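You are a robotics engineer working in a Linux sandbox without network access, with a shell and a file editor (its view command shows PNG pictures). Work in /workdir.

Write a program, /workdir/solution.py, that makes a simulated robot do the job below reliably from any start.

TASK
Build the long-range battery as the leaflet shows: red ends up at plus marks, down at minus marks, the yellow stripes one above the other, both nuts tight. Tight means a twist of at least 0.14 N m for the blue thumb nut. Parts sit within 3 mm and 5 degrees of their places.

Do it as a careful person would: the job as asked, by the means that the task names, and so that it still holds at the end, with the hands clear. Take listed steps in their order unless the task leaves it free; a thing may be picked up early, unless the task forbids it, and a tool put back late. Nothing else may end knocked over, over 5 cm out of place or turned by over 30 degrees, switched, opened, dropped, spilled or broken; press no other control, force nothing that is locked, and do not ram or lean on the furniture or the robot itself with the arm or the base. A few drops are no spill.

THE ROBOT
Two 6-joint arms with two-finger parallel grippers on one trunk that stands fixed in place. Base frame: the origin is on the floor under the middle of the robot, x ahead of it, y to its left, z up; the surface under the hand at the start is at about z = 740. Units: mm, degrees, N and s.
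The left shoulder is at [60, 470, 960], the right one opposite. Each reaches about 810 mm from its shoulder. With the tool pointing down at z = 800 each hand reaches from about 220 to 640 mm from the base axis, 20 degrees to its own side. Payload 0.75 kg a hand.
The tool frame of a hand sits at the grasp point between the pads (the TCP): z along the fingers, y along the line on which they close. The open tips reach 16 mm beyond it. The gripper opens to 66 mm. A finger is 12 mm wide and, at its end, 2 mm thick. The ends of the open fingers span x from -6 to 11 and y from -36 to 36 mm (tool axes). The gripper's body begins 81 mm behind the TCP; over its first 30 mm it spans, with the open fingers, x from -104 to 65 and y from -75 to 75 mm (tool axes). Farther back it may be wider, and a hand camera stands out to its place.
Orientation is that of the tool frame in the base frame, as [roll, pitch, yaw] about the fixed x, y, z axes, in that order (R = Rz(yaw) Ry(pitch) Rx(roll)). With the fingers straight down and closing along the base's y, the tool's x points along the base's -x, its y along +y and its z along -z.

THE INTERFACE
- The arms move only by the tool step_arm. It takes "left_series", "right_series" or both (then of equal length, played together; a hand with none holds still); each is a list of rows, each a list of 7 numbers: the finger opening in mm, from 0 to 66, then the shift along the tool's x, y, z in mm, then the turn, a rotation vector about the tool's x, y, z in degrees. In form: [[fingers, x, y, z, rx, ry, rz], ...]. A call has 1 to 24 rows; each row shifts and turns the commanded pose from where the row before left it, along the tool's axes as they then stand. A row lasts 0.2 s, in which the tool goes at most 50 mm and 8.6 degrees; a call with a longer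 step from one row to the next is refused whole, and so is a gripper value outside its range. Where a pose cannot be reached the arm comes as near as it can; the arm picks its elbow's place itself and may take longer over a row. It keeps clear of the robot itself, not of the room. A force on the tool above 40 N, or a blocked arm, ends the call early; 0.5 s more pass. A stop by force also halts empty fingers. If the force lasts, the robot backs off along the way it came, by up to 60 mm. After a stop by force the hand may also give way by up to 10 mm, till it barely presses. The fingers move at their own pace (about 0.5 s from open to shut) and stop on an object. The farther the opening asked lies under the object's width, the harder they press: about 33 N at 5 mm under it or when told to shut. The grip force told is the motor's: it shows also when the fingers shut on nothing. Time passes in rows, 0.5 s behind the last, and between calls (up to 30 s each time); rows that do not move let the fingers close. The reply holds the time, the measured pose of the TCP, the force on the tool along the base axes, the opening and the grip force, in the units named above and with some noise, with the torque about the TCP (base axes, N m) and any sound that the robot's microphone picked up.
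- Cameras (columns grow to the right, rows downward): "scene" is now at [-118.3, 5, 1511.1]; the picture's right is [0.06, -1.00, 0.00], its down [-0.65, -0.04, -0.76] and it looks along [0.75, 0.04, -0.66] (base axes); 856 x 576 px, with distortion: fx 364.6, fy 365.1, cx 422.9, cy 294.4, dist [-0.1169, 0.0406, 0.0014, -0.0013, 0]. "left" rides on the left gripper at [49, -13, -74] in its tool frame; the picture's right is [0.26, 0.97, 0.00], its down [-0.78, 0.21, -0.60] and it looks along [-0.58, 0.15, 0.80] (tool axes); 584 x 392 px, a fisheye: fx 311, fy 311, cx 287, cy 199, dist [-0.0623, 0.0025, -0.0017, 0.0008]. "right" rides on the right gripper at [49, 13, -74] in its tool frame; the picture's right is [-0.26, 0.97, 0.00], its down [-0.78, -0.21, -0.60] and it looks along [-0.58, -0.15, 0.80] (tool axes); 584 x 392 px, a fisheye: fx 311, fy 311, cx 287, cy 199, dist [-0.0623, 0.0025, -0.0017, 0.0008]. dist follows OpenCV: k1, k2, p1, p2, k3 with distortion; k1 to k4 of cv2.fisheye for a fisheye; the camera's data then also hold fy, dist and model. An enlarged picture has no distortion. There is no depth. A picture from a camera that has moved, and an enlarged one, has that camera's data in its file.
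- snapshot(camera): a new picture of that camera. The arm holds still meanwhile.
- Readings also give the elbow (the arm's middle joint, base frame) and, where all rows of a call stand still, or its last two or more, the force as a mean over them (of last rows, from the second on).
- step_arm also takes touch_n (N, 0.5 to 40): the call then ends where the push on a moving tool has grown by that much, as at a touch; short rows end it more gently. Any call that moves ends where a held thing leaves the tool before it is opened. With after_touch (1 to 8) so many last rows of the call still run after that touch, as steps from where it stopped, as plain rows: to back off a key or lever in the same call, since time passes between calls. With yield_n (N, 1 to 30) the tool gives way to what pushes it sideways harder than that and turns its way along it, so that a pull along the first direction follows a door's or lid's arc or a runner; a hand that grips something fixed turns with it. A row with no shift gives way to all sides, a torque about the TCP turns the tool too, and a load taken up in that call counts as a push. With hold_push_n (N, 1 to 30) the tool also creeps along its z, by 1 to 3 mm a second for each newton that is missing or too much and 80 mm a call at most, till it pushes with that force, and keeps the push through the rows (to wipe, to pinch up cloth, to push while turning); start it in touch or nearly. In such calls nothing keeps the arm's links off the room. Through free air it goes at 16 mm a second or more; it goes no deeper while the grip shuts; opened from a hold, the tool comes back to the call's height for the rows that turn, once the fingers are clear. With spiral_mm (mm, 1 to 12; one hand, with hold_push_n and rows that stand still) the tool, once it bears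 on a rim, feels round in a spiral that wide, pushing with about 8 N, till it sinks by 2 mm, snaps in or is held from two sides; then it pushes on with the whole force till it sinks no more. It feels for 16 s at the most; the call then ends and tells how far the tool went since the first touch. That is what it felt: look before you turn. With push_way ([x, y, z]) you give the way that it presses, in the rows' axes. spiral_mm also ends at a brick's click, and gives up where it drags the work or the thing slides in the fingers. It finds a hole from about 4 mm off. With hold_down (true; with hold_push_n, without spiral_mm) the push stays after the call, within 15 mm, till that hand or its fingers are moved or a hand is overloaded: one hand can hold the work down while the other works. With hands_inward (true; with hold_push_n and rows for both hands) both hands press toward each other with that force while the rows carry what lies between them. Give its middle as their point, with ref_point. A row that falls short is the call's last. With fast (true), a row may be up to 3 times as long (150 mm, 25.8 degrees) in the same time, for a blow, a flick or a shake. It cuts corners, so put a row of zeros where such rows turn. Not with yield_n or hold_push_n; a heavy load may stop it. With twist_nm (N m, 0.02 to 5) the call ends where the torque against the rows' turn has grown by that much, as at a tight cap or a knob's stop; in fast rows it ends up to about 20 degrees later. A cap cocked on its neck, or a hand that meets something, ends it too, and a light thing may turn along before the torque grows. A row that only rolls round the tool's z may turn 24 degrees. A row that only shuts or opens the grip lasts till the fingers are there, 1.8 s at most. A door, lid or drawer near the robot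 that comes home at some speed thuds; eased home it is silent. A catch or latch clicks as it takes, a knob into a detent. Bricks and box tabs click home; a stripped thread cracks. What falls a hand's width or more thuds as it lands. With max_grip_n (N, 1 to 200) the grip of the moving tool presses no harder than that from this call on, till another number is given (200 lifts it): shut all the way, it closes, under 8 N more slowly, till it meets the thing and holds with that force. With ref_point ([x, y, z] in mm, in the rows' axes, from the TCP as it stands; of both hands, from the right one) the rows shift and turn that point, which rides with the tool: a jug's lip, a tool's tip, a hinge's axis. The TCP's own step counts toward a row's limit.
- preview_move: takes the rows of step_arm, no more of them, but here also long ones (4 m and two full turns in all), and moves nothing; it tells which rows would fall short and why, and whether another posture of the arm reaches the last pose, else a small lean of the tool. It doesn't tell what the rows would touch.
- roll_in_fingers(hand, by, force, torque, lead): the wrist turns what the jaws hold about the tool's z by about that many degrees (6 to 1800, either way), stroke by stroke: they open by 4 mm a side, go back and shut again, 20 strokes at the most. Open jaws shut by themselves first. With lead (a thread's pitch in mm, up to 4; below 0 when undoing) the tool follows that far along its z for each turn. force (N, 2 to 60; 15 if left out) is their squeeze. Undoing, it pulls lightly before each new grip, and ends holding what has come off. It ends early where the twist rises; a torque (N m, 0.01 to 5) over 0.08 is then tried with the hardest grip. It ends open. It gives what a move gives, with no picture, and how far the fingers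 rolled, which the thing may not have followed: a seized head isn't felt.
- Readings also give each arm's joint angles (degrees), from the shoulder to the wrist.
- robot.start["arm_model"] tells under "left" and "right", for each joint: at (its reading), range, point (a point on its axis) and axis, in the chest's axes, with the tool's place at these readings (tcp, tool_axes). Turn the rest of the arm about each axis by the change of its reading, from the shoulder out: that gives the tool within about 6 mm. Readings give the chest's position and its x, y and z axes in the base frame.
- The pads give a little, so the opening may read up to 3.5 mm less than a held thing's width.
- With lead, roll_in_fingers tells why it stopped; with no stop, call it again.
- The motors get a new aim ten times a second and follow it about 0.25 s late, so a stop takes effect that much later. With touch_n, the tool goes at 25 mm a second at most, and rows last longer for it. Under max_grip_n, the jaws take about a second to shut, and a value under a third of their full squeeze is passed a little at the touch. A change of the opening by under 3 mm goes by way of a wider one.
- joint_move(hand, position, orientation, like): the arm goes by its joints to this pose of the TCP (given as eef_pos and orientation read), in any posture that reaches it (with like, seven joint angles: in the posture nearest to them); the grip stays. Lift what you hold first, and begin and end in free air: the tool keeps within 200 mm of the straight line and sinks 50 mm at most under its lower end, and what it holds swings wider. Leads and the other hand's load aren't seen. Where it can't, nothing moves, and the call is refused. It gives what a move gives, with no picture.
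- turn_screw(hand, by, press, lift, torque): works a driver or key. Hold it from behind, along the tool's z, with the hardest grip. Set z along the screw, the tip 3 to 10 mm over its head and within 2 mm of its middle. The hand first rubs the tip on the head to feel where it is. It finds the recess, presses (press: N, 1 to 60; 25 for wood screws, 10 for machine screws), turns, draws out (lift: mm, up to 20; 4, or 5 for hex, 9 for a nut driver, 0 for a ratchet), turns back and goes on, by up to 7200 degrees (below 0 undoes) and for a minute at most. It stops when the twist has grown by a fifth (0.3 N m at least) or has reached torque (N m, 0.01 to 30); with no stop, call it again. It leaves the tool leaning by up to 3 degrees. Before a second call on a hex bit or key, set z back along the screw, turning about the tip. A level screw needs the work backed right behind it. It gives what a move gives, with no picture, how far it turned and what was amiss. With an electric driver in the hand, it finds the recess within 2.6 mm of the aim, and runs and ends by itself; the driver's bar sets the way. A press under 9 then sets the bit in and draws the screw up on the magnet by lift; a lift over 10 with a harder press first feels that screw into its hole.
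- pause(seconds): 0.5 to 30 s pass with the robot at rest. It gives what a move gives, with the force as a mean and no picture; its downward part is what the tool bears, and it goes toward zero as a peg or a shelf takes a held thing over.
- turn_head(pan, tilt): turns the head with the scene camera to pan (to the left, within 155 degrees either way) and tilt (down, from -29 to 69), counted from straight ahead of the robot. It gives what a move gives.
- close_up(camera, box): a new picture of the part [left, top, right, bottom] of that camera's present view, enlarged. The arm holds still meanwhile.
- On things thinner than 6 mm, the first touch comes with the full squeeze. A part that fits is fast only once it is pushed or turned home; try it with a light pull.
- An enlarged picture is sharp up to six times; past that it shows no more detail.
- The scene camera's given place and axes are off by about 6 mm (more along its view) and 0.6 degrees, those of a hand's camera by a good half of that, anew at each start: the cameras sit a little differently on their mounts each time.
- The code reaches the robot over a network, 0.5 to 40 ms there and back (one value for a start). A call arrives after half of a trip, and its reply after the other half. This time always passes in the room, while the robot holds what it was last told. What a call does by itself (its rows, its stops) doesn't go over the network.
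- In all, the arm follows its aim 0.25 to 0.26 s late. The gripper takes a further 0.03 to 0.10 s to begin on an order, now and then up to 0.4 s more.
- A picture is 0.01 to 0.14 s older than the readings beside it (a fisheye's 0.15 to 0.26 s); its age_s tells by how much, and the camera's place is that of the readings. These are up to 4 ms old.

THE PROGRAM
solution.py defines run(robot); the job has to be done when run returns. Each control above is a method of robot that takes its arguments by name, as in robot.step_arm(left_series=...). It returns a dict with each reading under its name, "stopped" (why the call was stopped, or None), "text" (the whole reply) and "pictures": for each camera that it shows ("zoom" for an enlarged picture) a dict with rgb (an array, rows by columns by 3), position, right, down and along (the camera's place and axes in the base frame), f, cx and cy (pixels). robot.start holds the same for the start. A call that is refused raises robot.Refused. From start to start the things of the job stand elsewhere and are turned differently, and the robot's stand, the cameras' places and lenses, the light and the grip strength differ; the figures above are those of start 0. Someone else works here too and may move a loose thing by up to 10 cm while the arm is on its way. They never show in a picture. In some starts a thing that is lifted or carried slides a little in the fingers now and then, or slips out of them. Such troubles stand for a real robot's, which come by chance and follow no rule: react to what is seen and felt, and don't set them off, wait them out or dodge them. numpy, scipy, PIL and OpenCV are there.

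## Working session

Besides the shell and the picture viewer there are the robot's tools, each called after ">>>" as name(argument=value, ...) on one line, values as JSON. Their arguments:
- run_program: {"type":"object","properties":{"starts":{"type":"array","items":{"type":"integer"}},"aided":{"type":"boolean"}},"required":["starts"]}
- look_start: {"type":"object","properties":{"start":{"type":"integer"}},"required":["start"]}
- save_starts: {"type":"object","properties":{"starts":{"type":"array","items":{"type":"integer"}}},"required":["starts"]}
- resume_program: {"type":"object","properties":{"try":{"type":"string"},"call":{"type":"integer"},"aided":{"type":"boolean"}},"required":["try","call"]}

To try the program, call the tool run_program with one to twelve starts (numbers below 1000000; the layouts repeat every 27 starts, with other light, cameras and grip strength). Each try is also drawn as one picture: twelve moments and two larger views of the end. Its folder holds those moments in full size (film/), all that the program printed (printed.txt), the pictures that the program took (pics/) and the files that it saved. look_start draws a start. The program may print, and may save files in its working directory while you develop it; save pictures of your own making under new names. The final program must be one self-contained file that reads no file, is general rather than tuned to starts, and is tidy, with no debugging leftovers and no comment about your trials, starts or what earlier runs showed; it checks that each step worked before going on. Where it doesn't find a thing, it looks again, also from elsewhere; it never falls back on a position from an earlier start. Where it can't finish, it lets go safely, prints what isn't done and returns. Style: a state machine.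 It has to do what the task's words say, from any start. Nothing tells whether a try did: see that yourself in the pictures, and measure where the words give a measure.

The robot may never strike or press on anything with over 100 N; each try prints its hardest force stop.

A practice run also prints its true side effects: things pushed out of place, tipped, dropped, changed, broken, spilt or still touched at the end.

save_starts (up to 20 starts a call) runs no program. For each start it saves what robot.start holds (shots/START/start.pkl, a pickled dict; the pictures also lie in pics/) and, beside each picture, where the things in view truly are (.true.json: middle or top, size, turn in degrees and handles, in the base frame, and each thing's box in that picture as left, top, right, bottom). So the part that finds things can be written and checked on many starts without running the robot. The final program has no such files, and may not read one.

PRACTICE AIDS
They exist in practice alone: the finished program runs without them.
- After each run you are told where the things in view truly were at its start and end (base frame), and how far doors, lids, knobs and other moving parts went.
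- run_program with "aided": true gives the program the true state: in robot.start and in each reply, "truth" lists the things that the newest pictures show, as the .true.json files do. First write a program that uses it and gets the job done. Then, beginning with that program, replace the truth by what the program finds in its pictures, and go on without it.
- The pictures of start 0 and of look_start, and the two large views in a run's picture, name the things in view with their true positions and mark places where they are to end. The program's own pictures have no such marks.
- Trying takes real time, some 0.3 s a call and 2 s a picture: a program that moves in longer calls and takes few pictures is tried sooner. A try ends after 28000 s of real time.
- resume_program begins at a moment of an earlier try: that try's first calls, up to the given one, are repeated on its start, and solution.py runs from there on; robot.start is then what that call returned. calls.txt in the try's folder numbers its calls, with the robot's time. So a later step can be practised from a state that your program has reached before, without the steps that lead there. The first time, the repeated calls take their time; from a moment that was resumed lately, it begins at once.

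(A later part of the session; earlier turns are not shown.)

```bash
cd /workdir; cat src/d_scene.py src/e_arm.py
```

```text
# ---------------------------------------------------------------- the map of the bench

GRID_STEP = 2.0
GRID = np.stack(np.meshgrid(np.arange(170, 800, GRID_STEP), np.arange(-500, 680, GRID_STEP), indexing="ij"), -1)
SMALL, LARGE = (0.1, 0.1, 0.1, 5, 5, 0.1), (0.1, 0.1, 3, 7, 7, 8)      # how far a first guess may be off


def ramp(value, start, end):
    return np.clip((value - start) / (end - start), 0, 1)


def gap(a, b):
    """Level distance between two poses."""
    return norm(a[:2, 3] - b[:2, 3])


def outside(holder, points):
    return (np.abs(apply(inv(holder), points)[..., :2]) > (63, 40)).any(-1)


def grid_index(points):
    return np.rint((np.asarray(points)[..., :2] - GRID[0, 0]) / GRID_STEP).astype(np.int32)


def value_at(image, points):
    index = grid_index(points).clip(0, np.array(image.shape) - 1)
    return image[index[..., 0], index[..., 1]]


def colour_maps(view):
    """How much each pixel looks like the table, or like one of the parts' colours."""
    def basis(pixels):
        u, v = np.moveaxis(pixels / 400 - 1, -1, 0)
        return np.stack([u ** 0, u, v, u * u, u * v, v * v], -1)

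    logs = np.log(view.rgb + 4)
    pixels = view.pixels(apply(inv(view.frame), box(range(270, 670, 8), range(-420, 570, 8), (TABLE,))))
    pixels = pixels[view.inside(pixels)]
    samples = view.colours(pixels[None], logs)[0]
    plain = norm(samples - np.median(samples, 0), axis=1) < 0.4
    for _ in range(4):
        fit = np.linalg.lstsq(basis(pixels[plain]), samples[plain], rcond=None)[0]
        plain = norm(samples - basis(pixels) @ fit, axis=1) < 0.2
    table = basis(np.stack(np.meshgrid(*map(np.arange, view.size)), -1)) @ fit
    relative = (logs - table.clip(samples[plain].min(0), samples[plain].max(0))).astype(np.float32)
    light, red, blue = relative.mean(2), relative[..., 0] - relative[..., 1], relative[..., 2] - relative[..., 1]
    hue, relief = np.hypot(red, blue), light - cv2.GaussianBlur(light, (0, 0), 3)
    return {"table": ramp(light, -0.6, -0.4) * ramp(hue, 0.22, 0.12) * ramp(relief, -0.1, -0.04),
            "dark": ramp(light, -0.45, -0.7) * ramp(hue, 0.4, 0.25),
            "red": ramp(red, 0.35, 0.7) * ramp(blue, -0.35, -0.2),
            "teal": ramp(red, -0.12, -0.3) * ramp(blue, 0.35, 0.2),
            "blue": ramp(blue, 0.25, 0.45) * ramp(red, -0.2, -0.4),
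            "wood": ramp(blue, -0.14, -0.28) * ramp(red, 0.75, 0.55) * ramp(red, 0.02, 0.12)}


def patch(image, outer, inner=None, yaw=0.0):
    """Mean of a map over a disc (radius) or a rectangle (half sides), less an inner one."""
    reach = int(norm(np.atleast_1d(outer)) / GRID_STEP) + 1
    steps = np.arange(-reach, reach + 1) * GRID_STEP
    points = np.stack(np.meshgrid(steps, steps, indexing="ij"), -1) @ turn((0, 0, yaw))[:2, :2]

    def within(size):
        return norm(points, axis=2) <= size if np.isscalar(size) else (np.abs(points) <= size).all(2)

    kernel = (within(outer) & ~(within(inner) if inner else np.False_)).astype(np.float32)
    return cv2.filter2D(image, -1, kernel / kernel.sum())


def peaks(scores, least, apart, count):
    """Places and yaws of the best scores; `scores` holds a map for each yaw."""
    stack, found = np.array(list(scores.values())), []
    best, yaws = stack.max(0), np.array(list(scores))[stack.argmax(0)]
    while len(found) < count and best.max() > least:
        at = np.unravel_index(best.argmax(), best.shape)
        found.append(level(*GRID[at], TABLE, yaws[at]))
        best[norm(GRID - GRID[at], axis=2) < apart] = 0
    return found


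class Survey:
    """Finds the things on the table: their colours propose places, their edges confirm them."""

    def __init__(self, views):
        self.views, self.maps = views, [colour_maps(view) for view in views]

    def layer(self, z, *colours):
        """These colours as they appear on the level plane z above the table."""
        total, weight = np.zeros(GRID.shape[:2], np.float32), np.full(GRID.shape[:2], 1e-3, np.float32)
        points = np.dstack([GRID, np.full(GRID.shape[:2], TABLE + z)])
        for view, maps in zip(self.views, self.maps):
            pixels = view.pixels(apply(inv(view.frame), points))
            seen = view.inside(pixels)
            total += seen * view.colours(pixels, np.minimum(sum(maps[name] for name in colours), 1))
            weight += seen
        return total / weight

    def facing(self, place):
        """The view that shows a place most nearly in its middle."""
        return min(self.views, key=lambda view: np.abs(
            view.pixels(apply(inv(view.frame), place[:3, 3])) / view.size - 0.5).max())

    def fit(self, shape, guess, spread=SMALL, search=0, blockers=()):
        """The match of a shape near a guess; `found` is its pose, brought along the line of sight
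        to the height of the guess."""
        view = self.facing(guess)
        back = inv(view.frame)

        def grounded(seen):
            ray = view.frame[:3, :3] @ seen[:3, 3]
            seen = view.frame @ seen
            return pose(ray * (guess[2, 3] - seen[2, 3]) / ray[2]) @ seen

        start = grounded(slid(view, shape, back @ guess, search, step=2)[0]) if search else guess
        match = Match(view, shape, back @ start, spread, 9, moved(blockers, back))
        match.found = grounded(match.pose)
        return match

    def confirm(self, shape, guesses, least, *options, **more):
        """The poses, best first, at which the shape fits with at least that quality."""
        matches = [self.fit(shape, guess, *options, **more) for guess in guesses]
        return [match.found for match in sorted(matches, key=Match.merit, reverse=True) if match.quality() >= least]

    def plates(self, z, *colours):
        """Where something of the size of the holder or the lid shows, either way round."""
        inside, dark = self.layer(z, *colours), self.layer(z, "dark")
        scores = {yaw: patch(inside, (57, 34), yaw=yaw) - patch(dark, (80, 57), (68, 45), yaw)
                  for yaw in range(0, 180, 6)}
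        return [at @ level(0, 0, 0, yaw) for at in peaks(scores, 0.45, 70, 4) for yaw in (0, 180)]

    def holder(self, shape, last):
        """The holder with all that is built into it, or None."""
        found = [] if last is None else self.confirm(shape, [last], 0.6, LARGE, 16)
        if not found and last is not None:
            found = self.confirm(shape, [last @ level(0, 0, 0, yaw) for yaw in range(-48, 49, 6)], 0.55, LARGE, 110)
        found = found or self.confirm(shape, self.plates(14, "dark", "red", "teal"), 0.45, LARGE, 40)
        return found[0] if found else None

    def loose_things(self, holder, assembly):
        """The racks and the parts that stand upright outside the holder."""
        wood, blue = self.layer(14, "wood"), self.layer(8, "blue")
        scores = {yaw: patch(wood, (66, 26), yaw=yaw) - patch(wood, (84, 44), (74, 34), yaw)
                  for yaw in range(0, 180, 6)}
        racks = self.confirm(RACK.shape, peaks(scores, 0.35, 50, 2), 0.25, (0.1, 0.1, 3, 5, 5, 0.1))
        lids = [at for at in self.plates(6, "dark", "teal") if gap(at, holder) > 70]
        screens = moved(assembly, holder)
        things = [Thing(RACK, at) for at in racks]
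        things += [Thing(LID, at) for at in self.confirm(LID.shape, lids, 0.55, LARGE, blockers=screens)[:1]]
        sleeve = patch(self.layer(30, "teal") + self.layer(50, "teal"), 7) / 2
        for hole in [rack @ level(x, 0, SOCKET_FLOOR) for rack in racks for x in RACK_HOLES]:
            if value_at(sleeve, hole[:3, 3]) > 0.6:
                found = self.confirm(RED_DOWN.shape, [hole], 0.4, blockers=moved(RACK.shape[:1], raised(hole, -5)))
                things += [Thing(RED_DOWN, at) for at in found]
        sleeve = patch(self.layer(5, "teal") + self.layer(25, "teal"), 7) / 2
        cap = patch(self.layer(68, "red"), 10, 5)
        cells = peaks({0: np.minimum(sleeve, cap) + sleeve * cap}, 0.6, 19, 12)
        nuts = peaks({0: patch(blue, 9) - 2 * patch(blue, 22, 16)}, 0.3, 18, 8)
        for kind, guesses, least in ((RED_UP, cells, 0.45), (NUT, nuts, 0.4)):
            for at in self.confirm(kind.shape, guesses, least, blockers=screens):
                if outside(holder, at[:3, 3]) and all(gap(at, thing.pose) > 15 for thing in things):
                    things.append(Thing(kind, at))
        return things

    def strays(self, kind, holder, assembly, known):
        """Cells or nuts that lie on their side, and red-down cells that stand outside the racks."""
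        screens, things = moved(assembly, holder), []
        if kind is NUT:
            scores, yaws = {0: patch(self.layer(10, "blue"), 6)}, range(0, 180, 15)
        else:
            body, yaws = self.layer(14, "teal", "red"), (0, 180)
            scores = {yaw: patch(body, (32, 8), yaw=yaw) - patch(body, (46, 22), (40, 16), yaw)
                      for yaw in range(0, 180, 4)}
        guesses = [at @ level(0, 0, 0, yaw) for at in peaks(scores, 0.5, 20, 4) for yaw in yaws]
        found = self.confirm(moved(kind.shape, kind.lying()), guesses, 0.55, (0.1, 0.1, 5, 5, 5, 2), blockers=screens)
        found = [at @ kind.lying() for at in found]
        if kind is RED_DOWN:
            sleeve = patch(self.layer(30, "teal") + self.layer(65, "teal"), 7) / 2
            guesses = peaks({0: sleeve * (1 + patch(self.layer(-8, "red"), 5))}, 1.2, 19, 3)
            found += self.confirm(kind.shape, guesses, 0.55, blockers=screens)
        for at in found:
            axis = apply(at, box((0,), (0,), np.linspace(0, kind.cloud[:, 2].max(), 8)))
            apart = [norm(axis[:, :2] - thing.pose[:2, 3], axis=1).min() for thing in known + things]
            if outside(holder, axis).all() and min(apart, default=99) > 15:
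                things.append(Thing(kind, at))
        return things


class Ground:
    """The table apart from the job's things: how far each place is from its edges and from
    other objects, and a slope over whatever stands at the back, the leaflet above all."""

    def __init__(self, survey, things, before):
        clutter = (survey.layer(0, "table") < 0.75).astype(np.uint8)
        self.clutter = clutter = clutter & before.clutter if before else clutter
        for thing in things:
            eye, points = survey.facing(thing.pose).frame[:3, 3], thing.cloud()
            shadow = eye + (points - eye) * (TABLE - eye[2]) / (points[:, 2:] - eye[2])
            outline = cv2.convexHull(grid_index(np.vstack([points, shadow]))[:, ::-1].copy())
            cv2.fillConvexPoly(clutter, outline, 0)
            cv2.polylines(clutter, [outline], True, 0, 9)
        _, labels, sizes, _ = cv2.connectedComponentsWithStats(cv2.dilate(clutter, np.ones((3, 3))))
        large = (sizes[:, 2:4].max(1) * GRID_STEP > 70)[labels] & (labels > 0)
        self.room = GRID_STEP * cv2.distanceTransform((~large).astype(np.uint8), cv2.DIST_L2, 3)
        back = np.maximum.accumulate(large & (GRID[..., 0] > 560), axis=0).astype(np.uint8)
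        self.depth = GRID_STEP * cv2.morphologyEx(back, cv2.MORPH_CLOSE, np.ones((1, 41))).cumsum(0)
        behind = ((self.depth > 0) & (self.depth < 90))[::4, ::8]
        self.backdrop = np.c_[GRID[::4, ::8][behind] - (15, 0), TABLE + 3.2 * self.depth[::4, ::8][behind]]

    def bears(self, thing):
        """False for what is merely drawn on the leaflet."""
        return value_at(self.depth, thing.pose[:3, 3]) < 20


# ---------------------------------------------------------------- one arm

JOINT_LOW = np.array([-170, -80, 22, -100, 14, -168])
JOINT_HIGH = np.array([170, 78, 150, 100, 122, 168])
FRICTION = np.array([0.32, 0.68, 0.42, 0.2, 0.12, 0.22])
SAG = np.array([0, 0.12, 0.12, 0.45, 0.5, 0])
ERROR_SPREAD = np.array([1, 1, 1, 3, 3, 3, 12, 12, 4, 0.4, 0.4])


class Trouble(Exception):
    """A step did not work out; the job goes on from a fresh look."""


class Link:
    """Calls the robot and keeps its newest readings."""

    def __init__(self, robot):
        self.robot, self.readings = robot, dict(robot.start)

    def call(self, name, **arguments):
        try:
            reply = getattr(self.robot, name)(**arguments)
        except self.robot.Refused as refusal:
            raise Trouble(f"{name} was refused: {refusal}") from None
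        self.readings.update(reply)
        return reply

    def close_up(self, camera, corners):
        return View(self.call("close_up", camera=camera, box=[int(v) for v in corners])["pictures"]["zoom"])


class Arm:
    """Kinematics and motion.  Joints: heading, shoulder, elbow, roll, pitch and spin.

    The readings come from the motors; `error` (joint offsets, shift and tilt of the shoulder)
    turns them into the true pose.  The soft joints stop short of their command by FRICTION
    and sag under the hand's weight.
    """

    def __init__(self, link, side):
        self.link, self.side = link, side
        start = link.robot.start
        model = start["arm_model"][side]
        points = np.vstack([model["point"], model["tcp"]])[[1, 3, 5, 7]]
        self.shoulder = points[0] + start["chest position"]
        self.lengths = norm(np.diff(points, axis=0), axis=1)
        self.lens = Lens(start["pictures"][side])
        self.mount = inv(self.reading()) @ self.lens.frame
        self.error, self.calibrated_at = np.zeros(11), None
        self.bias = np.zeros(6)
        self.breakaway = {way: np.array([0.5, 0, 0.65]) for way in (-1, 1)}
        self.command = self.centre = self.joints
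        self.opening = self.read("grip_width")

    def read(self, name):
        return self.link.readings[f"{self.side}_{name}"]

    def reading(self):
        rotation = Rotation.from_euler("xyz", self.read("orientation"), degrees=True)
        return pose(self.read("eef_pos"), rotation.as_matrix())

    def chain(self, joints):
        upper = turn((0, 0, joints[0])) @ turn((0, joints[1], 0))
        fore = upper @ turn((0, joints[2], 0))
        hand = fore @ turn((0, 0, joints[3])) @ turn((0, joints[4], 0)) @ turn((0, 0, joints[5]))
        return pose(self.shoulder + self.lengths @ np.array([upper[:, 2], fore[:, 2], hand[:, 2]]), hand)

    def angles(self, tools):
        """Inverse of chain, for one pose or many; beyond the reach the elbow comes out straight."""
        a, b, c = self.lengths
        x, y, z = (tools[..., :3, 3] - c * tools[..., :3, 2] - self.shoulder).T
        elbow = np.arccos(np.clip((x * x + y * y + z * z - a * a - b * b) / (2 * a * b), -1, 1))
        shoulder = np.arctan2(np.hypot(x, y), z) - np.arctan2(b * np.sin(elbow), a + b * np.cos(elbow))
        heading = np.arctan2(y, x)
        hand = Rotation.from_euler("zy", -np.array([heading, shoulder + elbow]).T).as_matrix() @ tools[..., :3, :3]
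        wrist = [np.arctan2(hand[..., 1, 2], hand[..., 0, 2]), np.arccos(np.clip(hand[..., 2, 2], -1, 1)),
                 np.arctan2(hand[..., 2, 1], -hand[..., 2, 0])]
        return np.degrees([heading, shoulder, elbow, *wrist]).T

    def base(self):
        return pose(self.shoulder + self.error[6:9], turn((*self.error[9:], 0))) @ pose(-self.shoulder)

    def true(self, joints):
        return self.base() @ self.chain(joints + self.error[:6])

    def solve(self, tools):
        return self.angles(inv(self.base()) @ tools) - self.error[:6]

    @property
    def joints(self):
        return self.angles(self.reading())

    @property
    def tool(self):
        return self.true(self.joints)

    def heading(self, place):
        return np.degrees(np.arctan2(*(place[:2, 3] - self.shoulder[:2])[::-1]))

    def within_reach(self, tool):
        """That pose, drawn toward the shoulder as far as the elbow needs."""
        while self.solve(tool)[2] < JOINT_LOW[2]:
            tool = pose(-3 * turn((0, 0, self.heading(tool)))[:, 0]) @ tool
        return tool

    def jacobian(self, joints, point):
        """How far a point of the tool goes for a degree of each joint."""
        places = np.array([apply(self.true(joints + step), point) for step in np.eye(7, 6) * 0.01])
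        return (places[:6] - places[6]).T / 0.01

    def balance(self, joints):
        """The command that pushes no joint away from these angles."""
        return joints + self.bias + SAG * self.jacobian(joints, (0, 0, -100))[2]

    def calibrate(self, sightings, place):
        """Sets `error` from joint angles and the poses, in the tool frame, of a thing at that place."""
        def misfit(error):
            self.error = error
            offs = [inv(place) @ self.true(joints) @ seen for joints, seen in sightings]
            return np.concatenate([error / ERROR_SPREAD]
                                  + [np.r_[turn_of(off[:3, :3]) / 0.15, off[:3, 3] / 0.4] for off in offs])

        self.error = least_squares(misfit, self.error).x

    def jump(self, tool):
        """A move by the joints through free air, after which the command is known exactly."""
        command = self.balance(self.solve(tool))
        target = self.chain(command)
        reply = self.link.call(
            "joint_move", hand=self.side, position=target[:3, 3].tolist(), like=self.read("joint angles"),
            orientation=Rotation.from_matrix(target[:3, :3]).as_euler("xyz", degrees=True).tolist())
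        self.command = self.centre = command
        self.heed(reply)

    def heed(self, reply, harmless=()):
        """Tells whether a move ran to its end.  A stop is a trouble, unless for a harmless reason."""
        if reply["stopped"]:
            self.command, self.centre = self.joints, self.balance(self.joints)
            if not any(reason in reply["stopped"] for reason in harmless):
                raise Trouble(reply["stopped"])
        return not reply["stopped"]

    def send(self, steps, harmless=(), **options):
        rows = [[float(self.opening), *map(float, step)] for step in steps]
        calls = [{self.side + "_series": rows[first:first + 24], **options} for first in range(0, len(rows), 24)]
        return all(self.heed(self.link.call("step_arm", **call), harmless) for call in calls)

    def play(self, commands):
        """Sends joint commands as rows, split where a step would be too long."""
        rows = []
        for command in commands:
            for count in itertools.count(int(np.abs(command - self.command).max() / 8) + 1):
                poses = [self.chain(joints) for joints in np.linspace(self.command, command, count + 1)]
                steps = [inv(a) @ b for a, b in zip(poses, poses[1:])]
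                steps = np.array([np.r_[step[:3, 3], turn_of(step[:3, :3])] for step in steps])
                if (norm(steps.reshape(-1, 2, 3), axis=2) < (36, 8.3)).all():
                    break
            rows.extend(steps)
            self.command = command
        self.send(rows)

    def spin(self, angle, step=23.5, **options):
        """Turns the last joint to that angle; tells whether it got there."""
        change = angle - self.command[5]
        count = int(abs(change) / step) + 1
        self.command, self.centre = np.r_[self.command[:5], angle], np.r_[self.centre[:5], angle]
        return self.send([(0, 0, 0, 0, 0, change / count)] * count, ("torque grew", "left the tool"), **options)

    def twist(self, change):
        """Turns the last joint a little further and reads the torque against it."""
        self.spin(self.command[5] + change)
        return self.read("moment")[2]

    def follow(self, path, free=True):
        """Goes through joint waypoints, leading each joint by its friction."""
        commands, way = [], np.zeros(6)
        start = anchor = self.joints
        for joints in path:
            moving = np.abs(joints - anchor) > 0.15
            way, anchor = np.where(moving, np.sign(joints - anchor), way), np.where(moving, joints, anchor)
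            commands.append(self.balance(joints) + FRICTION * way)
        self.centre = self.balance(path[-1])
        self.play(commands + commands[-1:])
        if free and path[-1][2] > 45:
            lag = (np.abs(self.joints - start) > 1) * np.clip(path[-1] - self.joints, -0.6, 0.6)
            self.bias = np.clip(self.bias + 0.2 * lag, -0.6, 0.6)

    def move(self, *tools, step=32.0, free=True):
        """Takes the TCP along straight lines through these poses."""
        path = [self.joints]
        for tool in tools:
            first, last = path[-1], self.solve(self.within_reach(tool))
            start, end = self.true(first), self.true(last)
            count = int(max(norm(end[:3, 3] - start[:3, 3]) / step, np.abs(last - first).max() / 6.5)) + 1
            for share in np.arange(1, count + 1) / count:
                joints = first + share * (last - first)
                between = pose(start[:3, 3] + share * (end - start)[:3, 3], self.true(joints)[:3, :3])
                exact = self.solve(between)
                path.append(exact if np.abs(exact - joints).max() < 45 and exact[2] > 15 else joints)
        self.follow(path[1:], free)

    def lift(self, height, **options):
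        self.move(raised(self.tool, height), **options)

    def hold(self, change=(0, 0, 0)):
        """The command that keeps the wrist as it is and pushes the first three joints by so much."""
        return np.r_[self.balance(self.joints)[:3] + change, self.centre[3:]]

    def lower(self, change):
        """Turns the shoulder alone."""
        lead = FRICTION[1] * np.sign(change)
        self.play([self.hold((0, lead + share * change, 0)) for share in (0.3, 0.6, 0.85, 1, 1)])

    def aim(self, tip, goal, tolerance=0.55):
        """Trims the heading and the elbow by short pulses, till the shoulder alone would lower
        the tip onto the goal.  Returns the miss that it found at first."""
        def needs():
            speeds = self.jacobian(self.joints, tip)[:, :3]
            need = np.linalg.solve(speeds, goal - apply(self.tool, tip))
            return need, np.abs(need) * norm(speeds - np.outer(speeds[:, 1], speeds[2] / speeds[2, 1]), axis=0)

        need, miss = needs()
        first = norm(miss)
        for _ in range(12):
            if not 0.2 < need[1] < 1.3:
                self.lower(need[1] - 0.65)
                need, miss = needs()
                continue
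            if norm(miss) < tolerance:
                break
            way, wanted = np.where(miss > 0.6 * tolerance, np.sign(need), 0), np.minimum(np.abs(need), 0.7)
            kick = way * (np.where(way > 0, self.breakaway[1], self.breakaway[-1]) + 1.15 * wanted)
            self.play([self.hold(share * kick) for share in (0, 1, 0.3)])
            before, (need, miss) = need, needs()
            gone = (before - need) * way
            short = np.where(gone < 0.3 * wanted, np.maximum(wanted, 0.1), wanted - gone)
            for side, values in self.breakaway.items():
                values[:] = np.clip(values + (way == side) * np.clip(0.7 * short, -0.15, 0.15), 0.25, 1.3)
        return first

    def dip(self, tip, z):
        """Lowers the tip to a height by the shoulder alone; tells how far it stays above it."""
        self.lower((z - apply(self.tool, tip)[2]) / self.jacobian(self.joints, tip)[2, 1])
        return apply(self.tool, tip)[2] - z

    def grip(self, opening):
        self.opening = opening
        if not self.send(np.zeros((3, 6)), ("left the tool",)):
            self.send(np.zeros((3, 6)))
        return self.read("grip_width")

    def picture(self, points, widest=170):
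        """An enlarged picture from the hand's camera, at rest, that shows these points."""
        self.link.call("pause", seconds=0.5)
        pixels = self.lens.pixels(apply(inv(self.tool @ self.mount), points))
        centre = (pixels.min(0) + pixels.max(0)) / 2
        half = np.clip(np.ptp(pixels, axis=0).max() / 2 + 12, 90, widest) * np.array([1, 0.25])
        centre = np.clip(centre, half, self.lens.size - half)
        view = self.link.close_up(self.side, np.r_[centre - half, centre + half])
        view.frame = self.tool @ self.mount
        return view

    def locate(self, view, shape, guesses, spread, search=0.0, blockers=()):
        """The best fit of a shape in a picture just taken; `found` is its pose on the bench."""
        camera, matches = view.frame, []
        screens = moved(fingers(self.read("grip_width")), inv(self.mount)) + moved(blockers, inv(camera))
        for guess in guesses:
            guess = inv(camera) @ guess
            if search:
                guess = slid(view, shape, guess, min(170, search * view.focal[0] / guess[2, 3]), screens)[0]
            matches.append(Match(view, shape, guess, spread, 24 if spread[0] > 2 else 12, screens))
        match = max(matches, key=Match.merit)
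        match.found = camera @ match.pose
        return match

    def find_camera(self):
        """Sets the camera's mount by where it sees the fingers."""
        matches = []
        for opening in (46, 36, 54):
            shape = fingers(self.grip(opening))
            view = self.picture(apply(self.tool, box((0, 8), (-36, 36), (10,))))
            for depth in range(-12, 13, 3):
                guess = slid(view, shape, pose((0, 0, depth)) @ inv(self.mount), 80)[0]
                matches.append(Match(view, shape, guess, (0.5, 0.5, 0.5, 4, 4, 4)))
            best = max(matches, key=Match.quality)
            if best.quality() > 0.88:
                break
        self.mount = inv(best.pose)
```

```bash
cd /workdir; cat src/f_plan.py; sed -n 1,230p src/g_job.py
```

```text
# ---------------------------------------------------------------- planning

BARRED, REGRASP = 1000.0, 14.0
SPINS = np.array([level(0, 0, 0, yaw) for yaw in range(0, 360, 15)])


def clearance(tools, solids, points):
    """For each pose of the tool, how far its solids stay from the points."""
    if len(tools):
        points = points[norm(points - tools[:, :3, 3].mean(0), axis=1) < 230]
    if not len(tools) or not len(points):
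        return np.full(len(tools), 99.0)
    planes = np.vstack([part.planes for part in solids]).astype(np.float32)
    starts = np.cumsum([0] + [len(part.planes) for part in solids[:-1]])
    depths = (planes @ inv(tools).astype(np.float32)) @ np.c_[points, np.ones(len(points))].T.astype(np.float32)
    return np.min([part.max(1).min(1) for part in np.split(depths, starts[1:], axis=1)], axis=0)


class Move:
    """One carry: an arm takes a thing, turned as `source`, with a grasp, and puts it at `target`."""

    def __init__(self, cost, arm, kind, grasp, source, target, place):
        self.cost, self.arm, self.kind, self.grasp = cost, arm, kind, grasp
        self.source, self.target, self.place = source, target, place


def cheapest(moves):
    return min(moves, key=lambda move: move.cost)


def toll(kind):
    """The cost of putting a part down on the way; a red-down cell would have to stand on its button."""
    return REGRASP * (8 if kind is RED_DOWN else 1)


class Planner:
    """Chooses arms, grasps and free spots by the strain on the joints and the room round the hand.

    After a failure, `shuffle` adds chance to the costs, so that another way gets its turn.
    """

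    def __init__(self, arms, ground, shuffle=0.0):
        self.arms, self.ground, self.shuffle = arms, ground, shuffle
        self.random, self.hands = np.random.default_rng(int(100 * shuffle)), {}

    def costs(self, arm, tools, opening, others, fine=False):
        """What each of these poses of the tool costs; fine work wants a well bent elbow."""
        if opening not in self.hands:
            self.hands[opening] = fingers(opening) + HAND_BODY
        solids, joints = self.hands[opening], arm.solve(tools)
        elbow, roll, pitch, spin = joints[:, 2:].T
        lean = np.degrees(np.arccos(np.clip(-tools[:, 2, 2], -1, 1)))
        cost = ((ramp(elbow, 50, 22) * (7 if fine else 3.5)) ** 2 + (roll / 35) ** 2 + (lean / 28) ** 2
                + (2.5 * ramp(pitch, 32, 14)) ** 2 + (spin / 150) ** 2 + self.shuffle * self.random.random(len(tools)))
        corners = np.vstack([part.points for part in solids])
        heights = tools[:, 2, :3] @ corners.T + tools[:, 2, 3:] - TABLE
        able = ((joints > JOINT_LOW) & (joints < JOINT_HIGH)).all(1) & (heights.min(1) > 0)
        cloud = np.vstack([np.zeros((0, 3))] + [thing.cloud() for thing in others])
        room = np.minimum(clearance(tools[able], solids, cloud), heights[able][:, corners[:, 2] < 0].min(1))
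        cost[able] += (np.maximum((11 if fine else 16) - room, 0) / 2.2) ** 2 + BARRED * (room < 1.5)
        cost[able] += (4 * ramp(clearance(tools[able], solids, self.ground.backdrop), 30, 0)) ** 2
        return np.where(able, cost, 2 * BARRED)

    def options(self, kind, grasps, at, others, fine=False):
        """For each arm and grasp, the least cost of holding a part there, and how it is then turned."""
        turned = at @ SPINS if kind.round else at[None]
        if kind is NUT and tilt_of(at) > 45:        # either face may end up on top
            turned = np.vstack([turned, turned @ pose((0, 0, NUT_HEIGHT), FLIP[:3, :3])])
        tools = (turned[:, None] @ grasps).reshape(-1, 4, 4)
        on_stud = kind is NUT and fine
        cost = np.array([self.costs(arm, tools, kind.openings[fine], [] if on_stud else others, fine)
                         for arm in self.arms])
        if on_stud:
            cost += BARRED * (tools[:, 2, 2] > -0.997) + [(arm.solve(tools)[:, 5] + 140) / 60 for arm in self.arms]
        cost = cost.reshape(len(self.arms), len(turned), -1)
        cost += REGRASP * (grasps[:, 2, 2] > -0.5) if kind.round else 3 * grasps[:, 1, 1] ** 2
        if kind is LID and fine:    # the lid must not hide the holder from the camera
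            cost += REGRASP * (grasps[:, 1, 1] ** 2 + ramp(grasps[:, 2, 0], -0.25, 0.1))
        return cost.min(1), turned[cost.argmin(1)]

    def join(self, kind, grasps, taking, leaving, place=None):
        total = taking[0] + leaving[0]
        best = np.unravel_index(total.argmin(), total.shape)
        return Move(total[best], self.arms[best[0]], kind, grasps[best[1]], taking[1][best], leaving[1][best], place)

    def crowding(self, cloud, spots, others):
        """The cost of putting a part, given by its points, on each of these spots of the table."""
        feet = cv2.convexHull(cloud[:, :2].astype(np.float32))[:, 0]
        feet = np.vstack([np.linspace(feet, np.roll(feet, 1, axis=0), 6).reshape(-1, 2), (0, 0)])
        feet = feet @ spots[:, :2, :2].transpose(0, 2, 1) + spots[:, None, :2, 3]
        free = np.ones(GRID.shape[:2], np.uint8)
        for thing in others:
            cv2.fillConvexPoly(free, cv2.convexHull(grid_index(thing.cloud())[:, ::-1].copy()), 0)
        apart = GRID_STEP * value_at(cv2.distanceTransform(free, cv2.DIST_L2, 3), feet).min(1)
        edge = value_at(self.ground.room, feet).min(1)
        return (4 * ramp(apart, 60, 16)) ** 2 + (4 * ramp(edge, 55, 16)) ** 2 + BARRED * (np.minimum(apart, edge) < 16)

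    def spots(self, kind, others, lying=False):
        """Free spots near the robot where a part can be put down and taken anew, with their costs."""
        posture = kind.lying() if lying else np.eye(4)
        yaws = range(0, 360, 45 if lying else 360 if kind.round else 30)
        spots = np.array([level(x, y, TABLE, yaw) for x in range(300, 560, 50) for y in range(-350, 401, 50)
                          for yaw in yaws])
        costs = self.crowding(apply(posture, kind.cloud), spots, others)
        return [(spot @ posture, cost + toll(kind)) for spot, cost in zip(spots, costs) if cost < 10]

    def by_way_of_table(self, part, taking, leavings, others):
        """First legs to spots from which the part can be built in."""
        kind, legs = part.kind, []
        for spot, cost in self.spots(kind, others):
            there = self.options(kind, kind.grasps, spot, others)
            legs.append(self.join(kind, kind.grasps, taking, there))
            onward = min(self.join(kind, kind.grasps, there, leaving).cost for leaving in leavings)
            legs[-1].cost += cost + min(onward, 3 * toll(kind) + BARRED * (tilt_of(part.pose) < 45))
            legs[-1].cost += gap(part.pose, spot) / 200
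        return legs

    def relaying(self, part, others):
        """Moves that lay a fallen part, still on its side, where the hand can get at its end."""
        kind, grasps, legs = part.kind, part.kind.crosswise(), []
        taking = self.options(kind, grasps, part.pose, others)
        for spot, cost in sorted(self.spots(kind, others, True), key=lambda entry: gap(part.pose, entry[0]))[:160]:
            legs.append(self.join(kind, grasps, taking, self.options(kind, grasps, spot, others)))
            legs[-1].cost += cost + self.options(kind, kind.grasps, spot, others)[0].min()
        return legs

    def clearing(self, things, loose, place):
        """Moves that take the nearest neighbour away from a part that is hemmed in."""
        near = [thing for thing in loose if thing.kind.round and 15 < gap(thing.pose, place) < 130]
        if not near:
            return []
        part = min(near, key=lambda thing: gap(thing.pose, place))
        kind, others = part.kind, [thing for thing in things if thing is not part]
        taking, legs = self.options(kind, kind.grasps, part.pose, others), []
        for spot, cost in self.spots(kind, others):
            legs.append(self.join(kind, kind.grasps, taking, self.options(kind, kind.grasps, spot, others)))
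            legs[-1].cost += cost + BARRED * (gap(spot, place) < 170)
        return legs

    def direct(self, things, parts, places, holder):
        """For each part and place, the move that builds it straight in; and the options behind them."""
        kind = parts[0].kind
        takings = [self.options(kind, kind.grasps, part.pose, [t for t in things if t is not part]) for part in parts]
        others = [thing for thing in things if thing is not parts[0] or len(parts) > 1]
        leavings = [self.options(kind, kind.grasps, holder @ place, others, True) for place in places]
        moves = [[self.join(kind, kind.grasps, taking, leaving, place) for leaving, place in zip(leavings, places)]
                 for taking in takings]
        return moves, takings, leavings

    @staticmethod
    def share_out(moves):
        """The moves that give each part its own place at the least cost in all."""
        cap = 3 * toll(moves[0][0].kind)
        pairs = zip(*linear_sum_assignment(np.minimum([[move.cost for move in row] for row in moves], cap)))
        return [(part, moves[part][place]) for part, place in pairs]

    def next_move(self, things, parts, places, holder):
        moves, takings, leavings = self.direct(things, parts, places, holder)
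        index, move = min(self.share_out(moves), key=lambda pair: pair[1].cost)
        part = parts[index]
        others = [thing for thing in things if thing is not part]
        if move.cost > toll(part.kind) + 6:
            move = cheapest(moves[index] + self.by_way_of_table(part, takings[index], leavings, others))
        if move.cost >= BARRED and tilt_of(part.pose) > 45:
            move = cheapest([move] + self.relaying(part, others))
        return move

    def onward(self, things, load, held, places, holder):
        """The move for a part that the one arm holds already."""
        kind, grasps, taking = load.kind, inv(held)[None], (np.zeros((1, 1)), load.pose[None, None])
        moves = [self.join(kind, grasps, taking, self.options(kind, grasps, holder @ place, things, True), place)
                 for place in places]
        for lying in {False, tilt_of(load.pose) > 45}:
            for spot, cost in self.spots(kind, things, lying):
                moves.append(self.join(kind, grasps, taking, self.options(kind, grasps, spot, things)))
                moves[-1].cost += cost + gap(spot, holder) / 40 + lying * 3 * toll(kind)
        return cheapest(moves)

    def work_spot(self, loose, holder, built, steps):
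        """The move that takes the holder to where the rest of the job is easiest, or None."""
        spots = np.array([level(x, y, TABLE, yaw) for yaw in range(0, 180, 15)
                          for x in range(270, 480, 10) for y in range(-200, 201, 10)])
        crowding = self.crowding(HOLDER.cloud, spots, loose)
        left, right = (norm(spots[:, :2, 3] - arm.shoulder[:2], axis=1) for arm in self.arms)
        rough = crowding + np.min([extra + ((near - 490).clip(0) / 25) ** 2 + ((far - 560).clip(0) / 30) ** 2
                                   for near, far, extra in ((right, left, 0), (left, right, 2 * REGRASP))], axis=0)
        taking = self.options(HOLDER, HOLDER.grasps, holder, loose + [thing.within(holder) for thing in built])
        moves = []
        for group in np.split(np.arange(len(spots)), 12):
            for _ in range(2):
                index = group[rough[group].argmin()]
                group = group[norm(spots[group, :2, 3] - spots[index, :2, 3], axis=1) > 45]
                for spot in (spots[index], spots[index] @ SPINS[12]) if rough[index] < BARRED else ():
                    move = self.join(HOLDER, HOLDER.grasps, taking, self.options(HOLDER, HOLDER.grasps, spot, loose))
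                    if move.cost < BARRED:
                        move.cost += REGRASP * (1 + 2 * len(built)) + crowding[index]
                        move.cost += self.outlook(loose, spot, built, steps)
                        moves.append(move)
        at_edge = ramp(value_at(self.ground.room, holder[:3, 3]), 60, 30)
        staying = self.outlook(loose, holder, built, steps) + 30 * at_edge
        return cheapest(moves) if moves and cheapest(moves).cost < staying else None

    def outlook(self, loose, spot, built, steps):
        """What the remaining steps would cost with the holder on that spot."""
        things, total = loose + [Thing(HOLDER, spot)] + [thing.within(spot) for thing in built], 0.0
        for kind, places in steps:
            parts = [thing for thing in loose if thing.kind is kind]
            if parts:
                moves, _, leavings = self.direct(things, parts, places, spot)
                detour = 1.5 * toll(kind) + max(each[0].min() for each in leavings)
                total += sum(min(move.cost, detour) for _, move in self.share_out(moves))
            things = [thing for thing in things if thing not in parts] + [Thing(kind, spot @ at) for at in places]
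        return total

    def viewpoint(self, arm, things, point, distance, yaw, lean):
        """A pose of the hand, about so turned from its heading, whose camera looks at a point."""
        ways = np.array(list(itertools.product(range(-60, 61, 15), LEANS)))
        tools = np.array([pinch(point, (-10, 0, distance), arm.heading(pose(point)) + a, b) for a, b in ways])
        cost = self.costs(arm, np.array([raised(tool, -15) for tool in tools]), arm.opening, things)
        return tools[(0.3 * cost + np.abs(ways - (yaw, lean)) @ (1 / 15, 1 / 8)).argmin()]


# ---------------------------------------------------------------- the job

HALVES = [box((200, 780), (10, 630), (TABLE,)), box((200, 780), (-480, 130), (TABLE,))]
SPIN_GRIP, FIRM_GRIP = (0.6, 0, 16.5), (2.7, 0, 16.5)     # on the wrist's axis; nearer the middle of the pads
NUT_GRIP_HEIGHT = 85.5
STROKE_END, FIRM_STROKE = 160.0, 98.0       # in a longer stroke a firm grip would squeeze the nut out
FIRM_ANGLES = (-145, -15)   # from the holder's middle to the tool's x: the pads stand across the battery's pull
RUN_DOWN_TURN = 2050.0      # to just over the lid; one nut alone, run further, would tip it
SEATED_TWIST, SNUG_TWIST, TIGHT_TWIST = 0.04, 0.12, 0.17
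PROOF = 0.11                # the sum of readings beyond TIGHT_TWIST that noise does not reach
DRAGGED = 14.0              # only a tight nut drags the battery round so far in one stroke
SLIPPING_TURN = 730.0       # far more than a seated nut can follow
LOOKOUTS = [level(x, y, TABLE + 240) for x in (330, 530) for y in (-200, 60, 320)]
PATIENCE, MOST_STATES = 12, 500


def building_order(plus):
    """The leaflet's steps: each sort of part with its places in the holder."""
    return [(RED_UP, [level(*socket, SOCKET_FLOOR) for socket in SOCKETS if socket in plus]),
            (RED_DOWN, [level(*socket, SOCKET_FLOOR) for socket in SOCKETS if socket not in plus]),
            (LID, [level(0, 0, CELL_TOP)]), (NUT, [level(*stud, LID_TOP) for stud in STUDS])]


class Job:
    """The state machine: each state is a method that returns the next one."""

    def __init__(self, robot):
        self.link = Link(robot)
        self.arms = [Arm(self.link, side) for side in ("left", "right")]
        self.arm = self.arms[0]             # the one at work
        self.order = building_order([socket for socket in SOCKETS if mark(socket).tone == RED])
        self.lens = self.ground = None
        self.holder = self.approved = None  # its pose; the pose at which it was judged well placed
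        self.frame = None                   # its pose as the working hand sees it
        self.loose, self.built = [], []     # things on the table; things in the holder's frame
        self.move = self.held = None        # the present carry; the load's pose in the tool frame
        self.over_place = False             # a part that leaves the fingers now may be in its place
        self.missed = []                    # where a part was looked for in vain
        self.screwing = []                  # the states still to come for the nuts, each with its nut
        self.turned = {}                    # for each nut: degrees run down
        self.trim = np.zeros(6)             # what the joint commands need to centre the fingers on a nut
        self.stroke = -STROKE_END           # the last joint's angle where a stroke begins
        self.slipped = 0.0                  # degrees turned against the present nut since it met its seat
        self.setbacks = 0                   # troubles since the last success

    def run(self):
        state = self.prepare
        for count in itertools.count():
            if self.setbacks >= PATIENCE or count >= MOST_STATES:
                state = self.give_up
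            try:
                state = state()
            except (Trouble, ValueError) as trouble:
                print(f"{state.__name__}: {trouble}")
                self.setbacks += 1
                state = None if state == self.give_up else self.recover
            if state is None:
                return

    # ------------------------------------------------------------ what is known

    def steps(self):
        """The steps that remain, with the places that are still empty."""
        steps = [(kind, [place for place in places if not any(thing.pose is place for thing in self.built)])
                 for kind, places in self.order]
        return [(kind, places) for kind, places in steps if places]

    def things(self):
        """All that stands on the table."""
        if self.holder is None or self.held is not None and self.move.kind is HOLDER:
            return self.loose
        return self.loose + [Thing(HOLDER, self.holder)] + [thing.within(self.holder) for thing in self.built]

    def surplus(self, kind):
        """How many more parts of a sort lie about than are still needed."""
        return sum(thing.kind is kind for thing in self.loose) - len(dict(self.steps()).get(kind, ()))

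    def top(self):
        return LID_TOP if any(thing.kind is LID for thing in self.built) else HOLDER_TOP

    def assembly(self):
        """The shape of the holder with what is built into it."""
        shape = list(HOLDER.shape)
        for index, thing in enumerate(self.built):
            rise, slack = 0.0, 0.4
            if thing.kind is NUT:
                rise, slack = max(RUN_DOWN_TURN - self.turned.get(thing, 0), 0) * THREAD_PITCH / 360, 0.8
            shape += moved(thing.shape(slack, f"part {index}"), level(0, 0, rise - 0.3))
        return shape

    def planner(self, *arms):
        return Planner(arms or self.arms, self.ground, 3.0 * self.setbacks)

    def nearest_arm(self, place):
        return min(self.arms, key=lambda arm: gap(pose(arm.shoulder), place))

    # ------------------------------------------------------------ going and looking

    def go_over(self, arm, tool, least):
        """Takes the hand, high enough for all on the way, to at least so far above that pose."""
        start, width, margin = arm.tool, 90.0, 32.0
        body = np.vstack([part.points for part in fingers(arm.opening) + HAND_BODY])
        if self.held is not None and arm is self.arm:
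            load = apply(self.held, self.move.kind.cloud)
            body, width = np.vstack([body, load]), max(width, norm(load[:, :2], axis=1).max() + 40)
            margin += 28 if self.move.kind is HOLDER else 6     # a load makes the arm sag
        route = [start, tool]
        if max(start[0, 3], tool[0, 3]) > 560 and gap(start, tool) > 150:
            near, far = sorted(route, key=lambda end: end[0, 3])
            rotation = arm.true(0.65 * arm.solve(far) + 0.35 * arm.solve(near))[:3, :3]
            route.insert(1, pose((0.65 * far[0, 3] + 0.35 * near[0, 3], far[1, 3], tool[2, 3]), rotation))
        track = np.vstack([np.linspace(a[:2, 3], b[:2, 3], 20) for a, b in zip(route, route[1:])])
        cloud = np.vstack([(0, 0, TABLE)] + [thing.cloud() for thing in self.things()])
        beside = norm(cloud[:, None, :2] - track, axis=2).min(1) < width
        hang = max(-(body @ end[2, :3]).min() for end in route)
        z = max(cloud[beside, 2].max(initial=TABLE) + margin + hang, tool[2, 3] + least)
        route = [raised(end, max(z - end[2, 3], 0)) for end in route]
        if route[0][2, 3] > start[2, 3] + 5:
            arm.move(route[0])
        arm.move(*route[1:])
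        arm.jump(arm.within_reach(route[-1]))

    def park(self, arm):
        side = np.sign(arm.shoulder[1])
        parking = pose((300, 500 * side, 990), downward(7 * side))
        if gap(arm.tool, parking) > 40:
            if self.holder is None:
                arm.jump(parking)
            else:
                self.go_over(arm, raised(parking, -70), 70)

    def scene_view(self, points):
        pixels = self.lens.pixels(apply(inv(self.lens.frame), points))
        half = (np.ptp(pixels, axis=0) / self.lens.size).max() * self.lens.size / 2
        centre = np.clip((pixels.min(0) + pixels.max(0)) / 2, half, self.lens.size - half)
        return self.link.close_up("scene", np.r_[centre - half, centre + half])

    def closer_looks(self):
        """Surveys by the hands' cameras, of one part of the table after another."""
        for place in sorted(LOOKOUTS, key=lambda place: gap(place, self.move.source) if self.move else 0):
            arm = self.nearest_arm(place)
            tool = pose(place[:3, 3], downward(arm.heading(place)))
            arm.jump(tool)
            view = arm.picture(apply(tool, box((-170, 30), (-200, 200), (240,))), 220)
            self.park(arm)
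            yield Survey([view])

    def sight(self, kind, guess, search):
        """Where the hand's camera sees a part that is about to be taken."""
        margin = box((-search, search), (-search, search), (0,))
        view = self.arm.picture((apply(guess, kind.cloud[::7])[:, None] + margin).reshape(-1, 3))
        spread = (1, 1, 0.1, 8, 8, 2) if kind.round else (2, 2, 3, 8, 8, 3)
        if 45 < tilt_of(guess) < 135:
            spread = (6, 1, 0.1, 2, 8, 8)
        screens = [part for thing in self.things() if gap(thing.pose, guess) < 120 for part in thing.shape()]
        match = self.arm.locate(view, kind.shape, [guess], spread, search, screens)
        if match.quality() < (0.65 if kind.round and not self.setbacks else 0.45):
            raise Trouble(f"the {kind.name} is not where it was")
        return match.found

    def sight_load(self):
        """Looks at how the part sits in the fingers."""
        arm, kind = self.arm, self.move.kind
        view = arm.picture(apply(arm.tool @ self.held, kind.cloud))
        pivot = pose((3, 0, 9))
        guesses = [raised(arm.tool @ pivot @ pose(rotation=turn((0, angle, 0))) @ inv(pivot) @ self.held, -drop)
                   for drop in (0, 6, 12) for angle in (0, -7, 7)]
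        match = arm.locate(view, kind.shape, guesses, (3, 3, 0.1 if kind.round else 2, 2.5, 2.5, 2.5), 6)
        if match.quality() > 0.35:
            self.held = inv(arm.tool) @ match.found

    def sight_holder(self, search, least=0.4, guesses=()):
        """Corrects `frame`, from afar with a search or from near by."""
        arm, (a, b) = self.arm, (63 + search, 40 + search)
        view = arm.picture(apply(self.frame, box((-a, a), (-b, b), (self.top(),))))
        if search > 10:
            guesses = [*guesses, *(self.frame @ level(0, 0, 0, yaw) for yaw in (-6, 6))]
        screens = [] if self.held is None else moved(self.move.kind.shape, arm.tool @ self.held)
        spread = (1, 1, 2, 6, 6, 3) if search > 10 else (0.4, 0.4, 1, 3, 3, 1.5)
        match = arm.locate(view, self.assembly(), [self.frame, *guesses], spread, search, screens)
        if match.quality() < least:
            raise Trouble("the holder is not where it was")
        if match.quality() > 0.35:
            self.frame = match.found
        return match

    def stand_off(self):
        """Takes the hand to where its camera shows the whole top of the battery."""
        self.frame = self.holder
        middle = apply(self.holder, (0, 0, LID_TOP))
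        self.go_over(self.arm, self.planner().viewpoint(self.arm, self.things(), middle, 100, 0, -30), 0)

    def find_on_top(self, kind):
        """Tells whether the lid or a nut has fallen onto the battery, and notes it as a loose part."""
        if kind is LID:
            guesses = [level(0, 0, LID_TOP, yaw) for yaw in range(-40, 41, 10)]
        elif kind is NUT:
            postures = [np.eye(4)] + [level(0, 0, 0, yaw) @ NUT.lying() for yaw in range(0, 180, 30)]
            guesses = [level(x, 0, LID_TOP) @ posture for x in (-60, 0, 60) for posture in postures]
        else:
            return False
        self.stand_off()
        view = self.arm.picture(apply(self.holder, box((-90, 90), (-70, 70), (LID_TOP,))))
        screens = moved(self.assembly(), raised(self.holder, -3))
        match = self.arm.locate(view, kind.shape, self.holder @ guesses, (5, 5, 5, 6, 6, 6), 40, screens)
        if match.quality() < 0.6:
            return False
        self.loose, self.missed = self.loose + [Thing(kind, match.found)], []
        return True

    # ------------------------------------------------------------ states: getting ready

    def prepare(self):
        for arm in self.arms:
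            self.park(arm)
            arm.find_camera()
        self.link.call("turn_head", pan=6, tilt=52)
        self.lens = Lens(self.link.call("snapshot", camera="scene")["pictures"]["scene"])
        return self.survey

    def survey(self):
        for arm in self.arms:
            self.park(arm)
        survey = Survey([self.scene_view(half) for half in HALVES])
        for look in itertools.chain([survey], self.closer_looks()):
            holder = look.holder(self.assembly(), self.holder)
            if holder is not None:
                break
```

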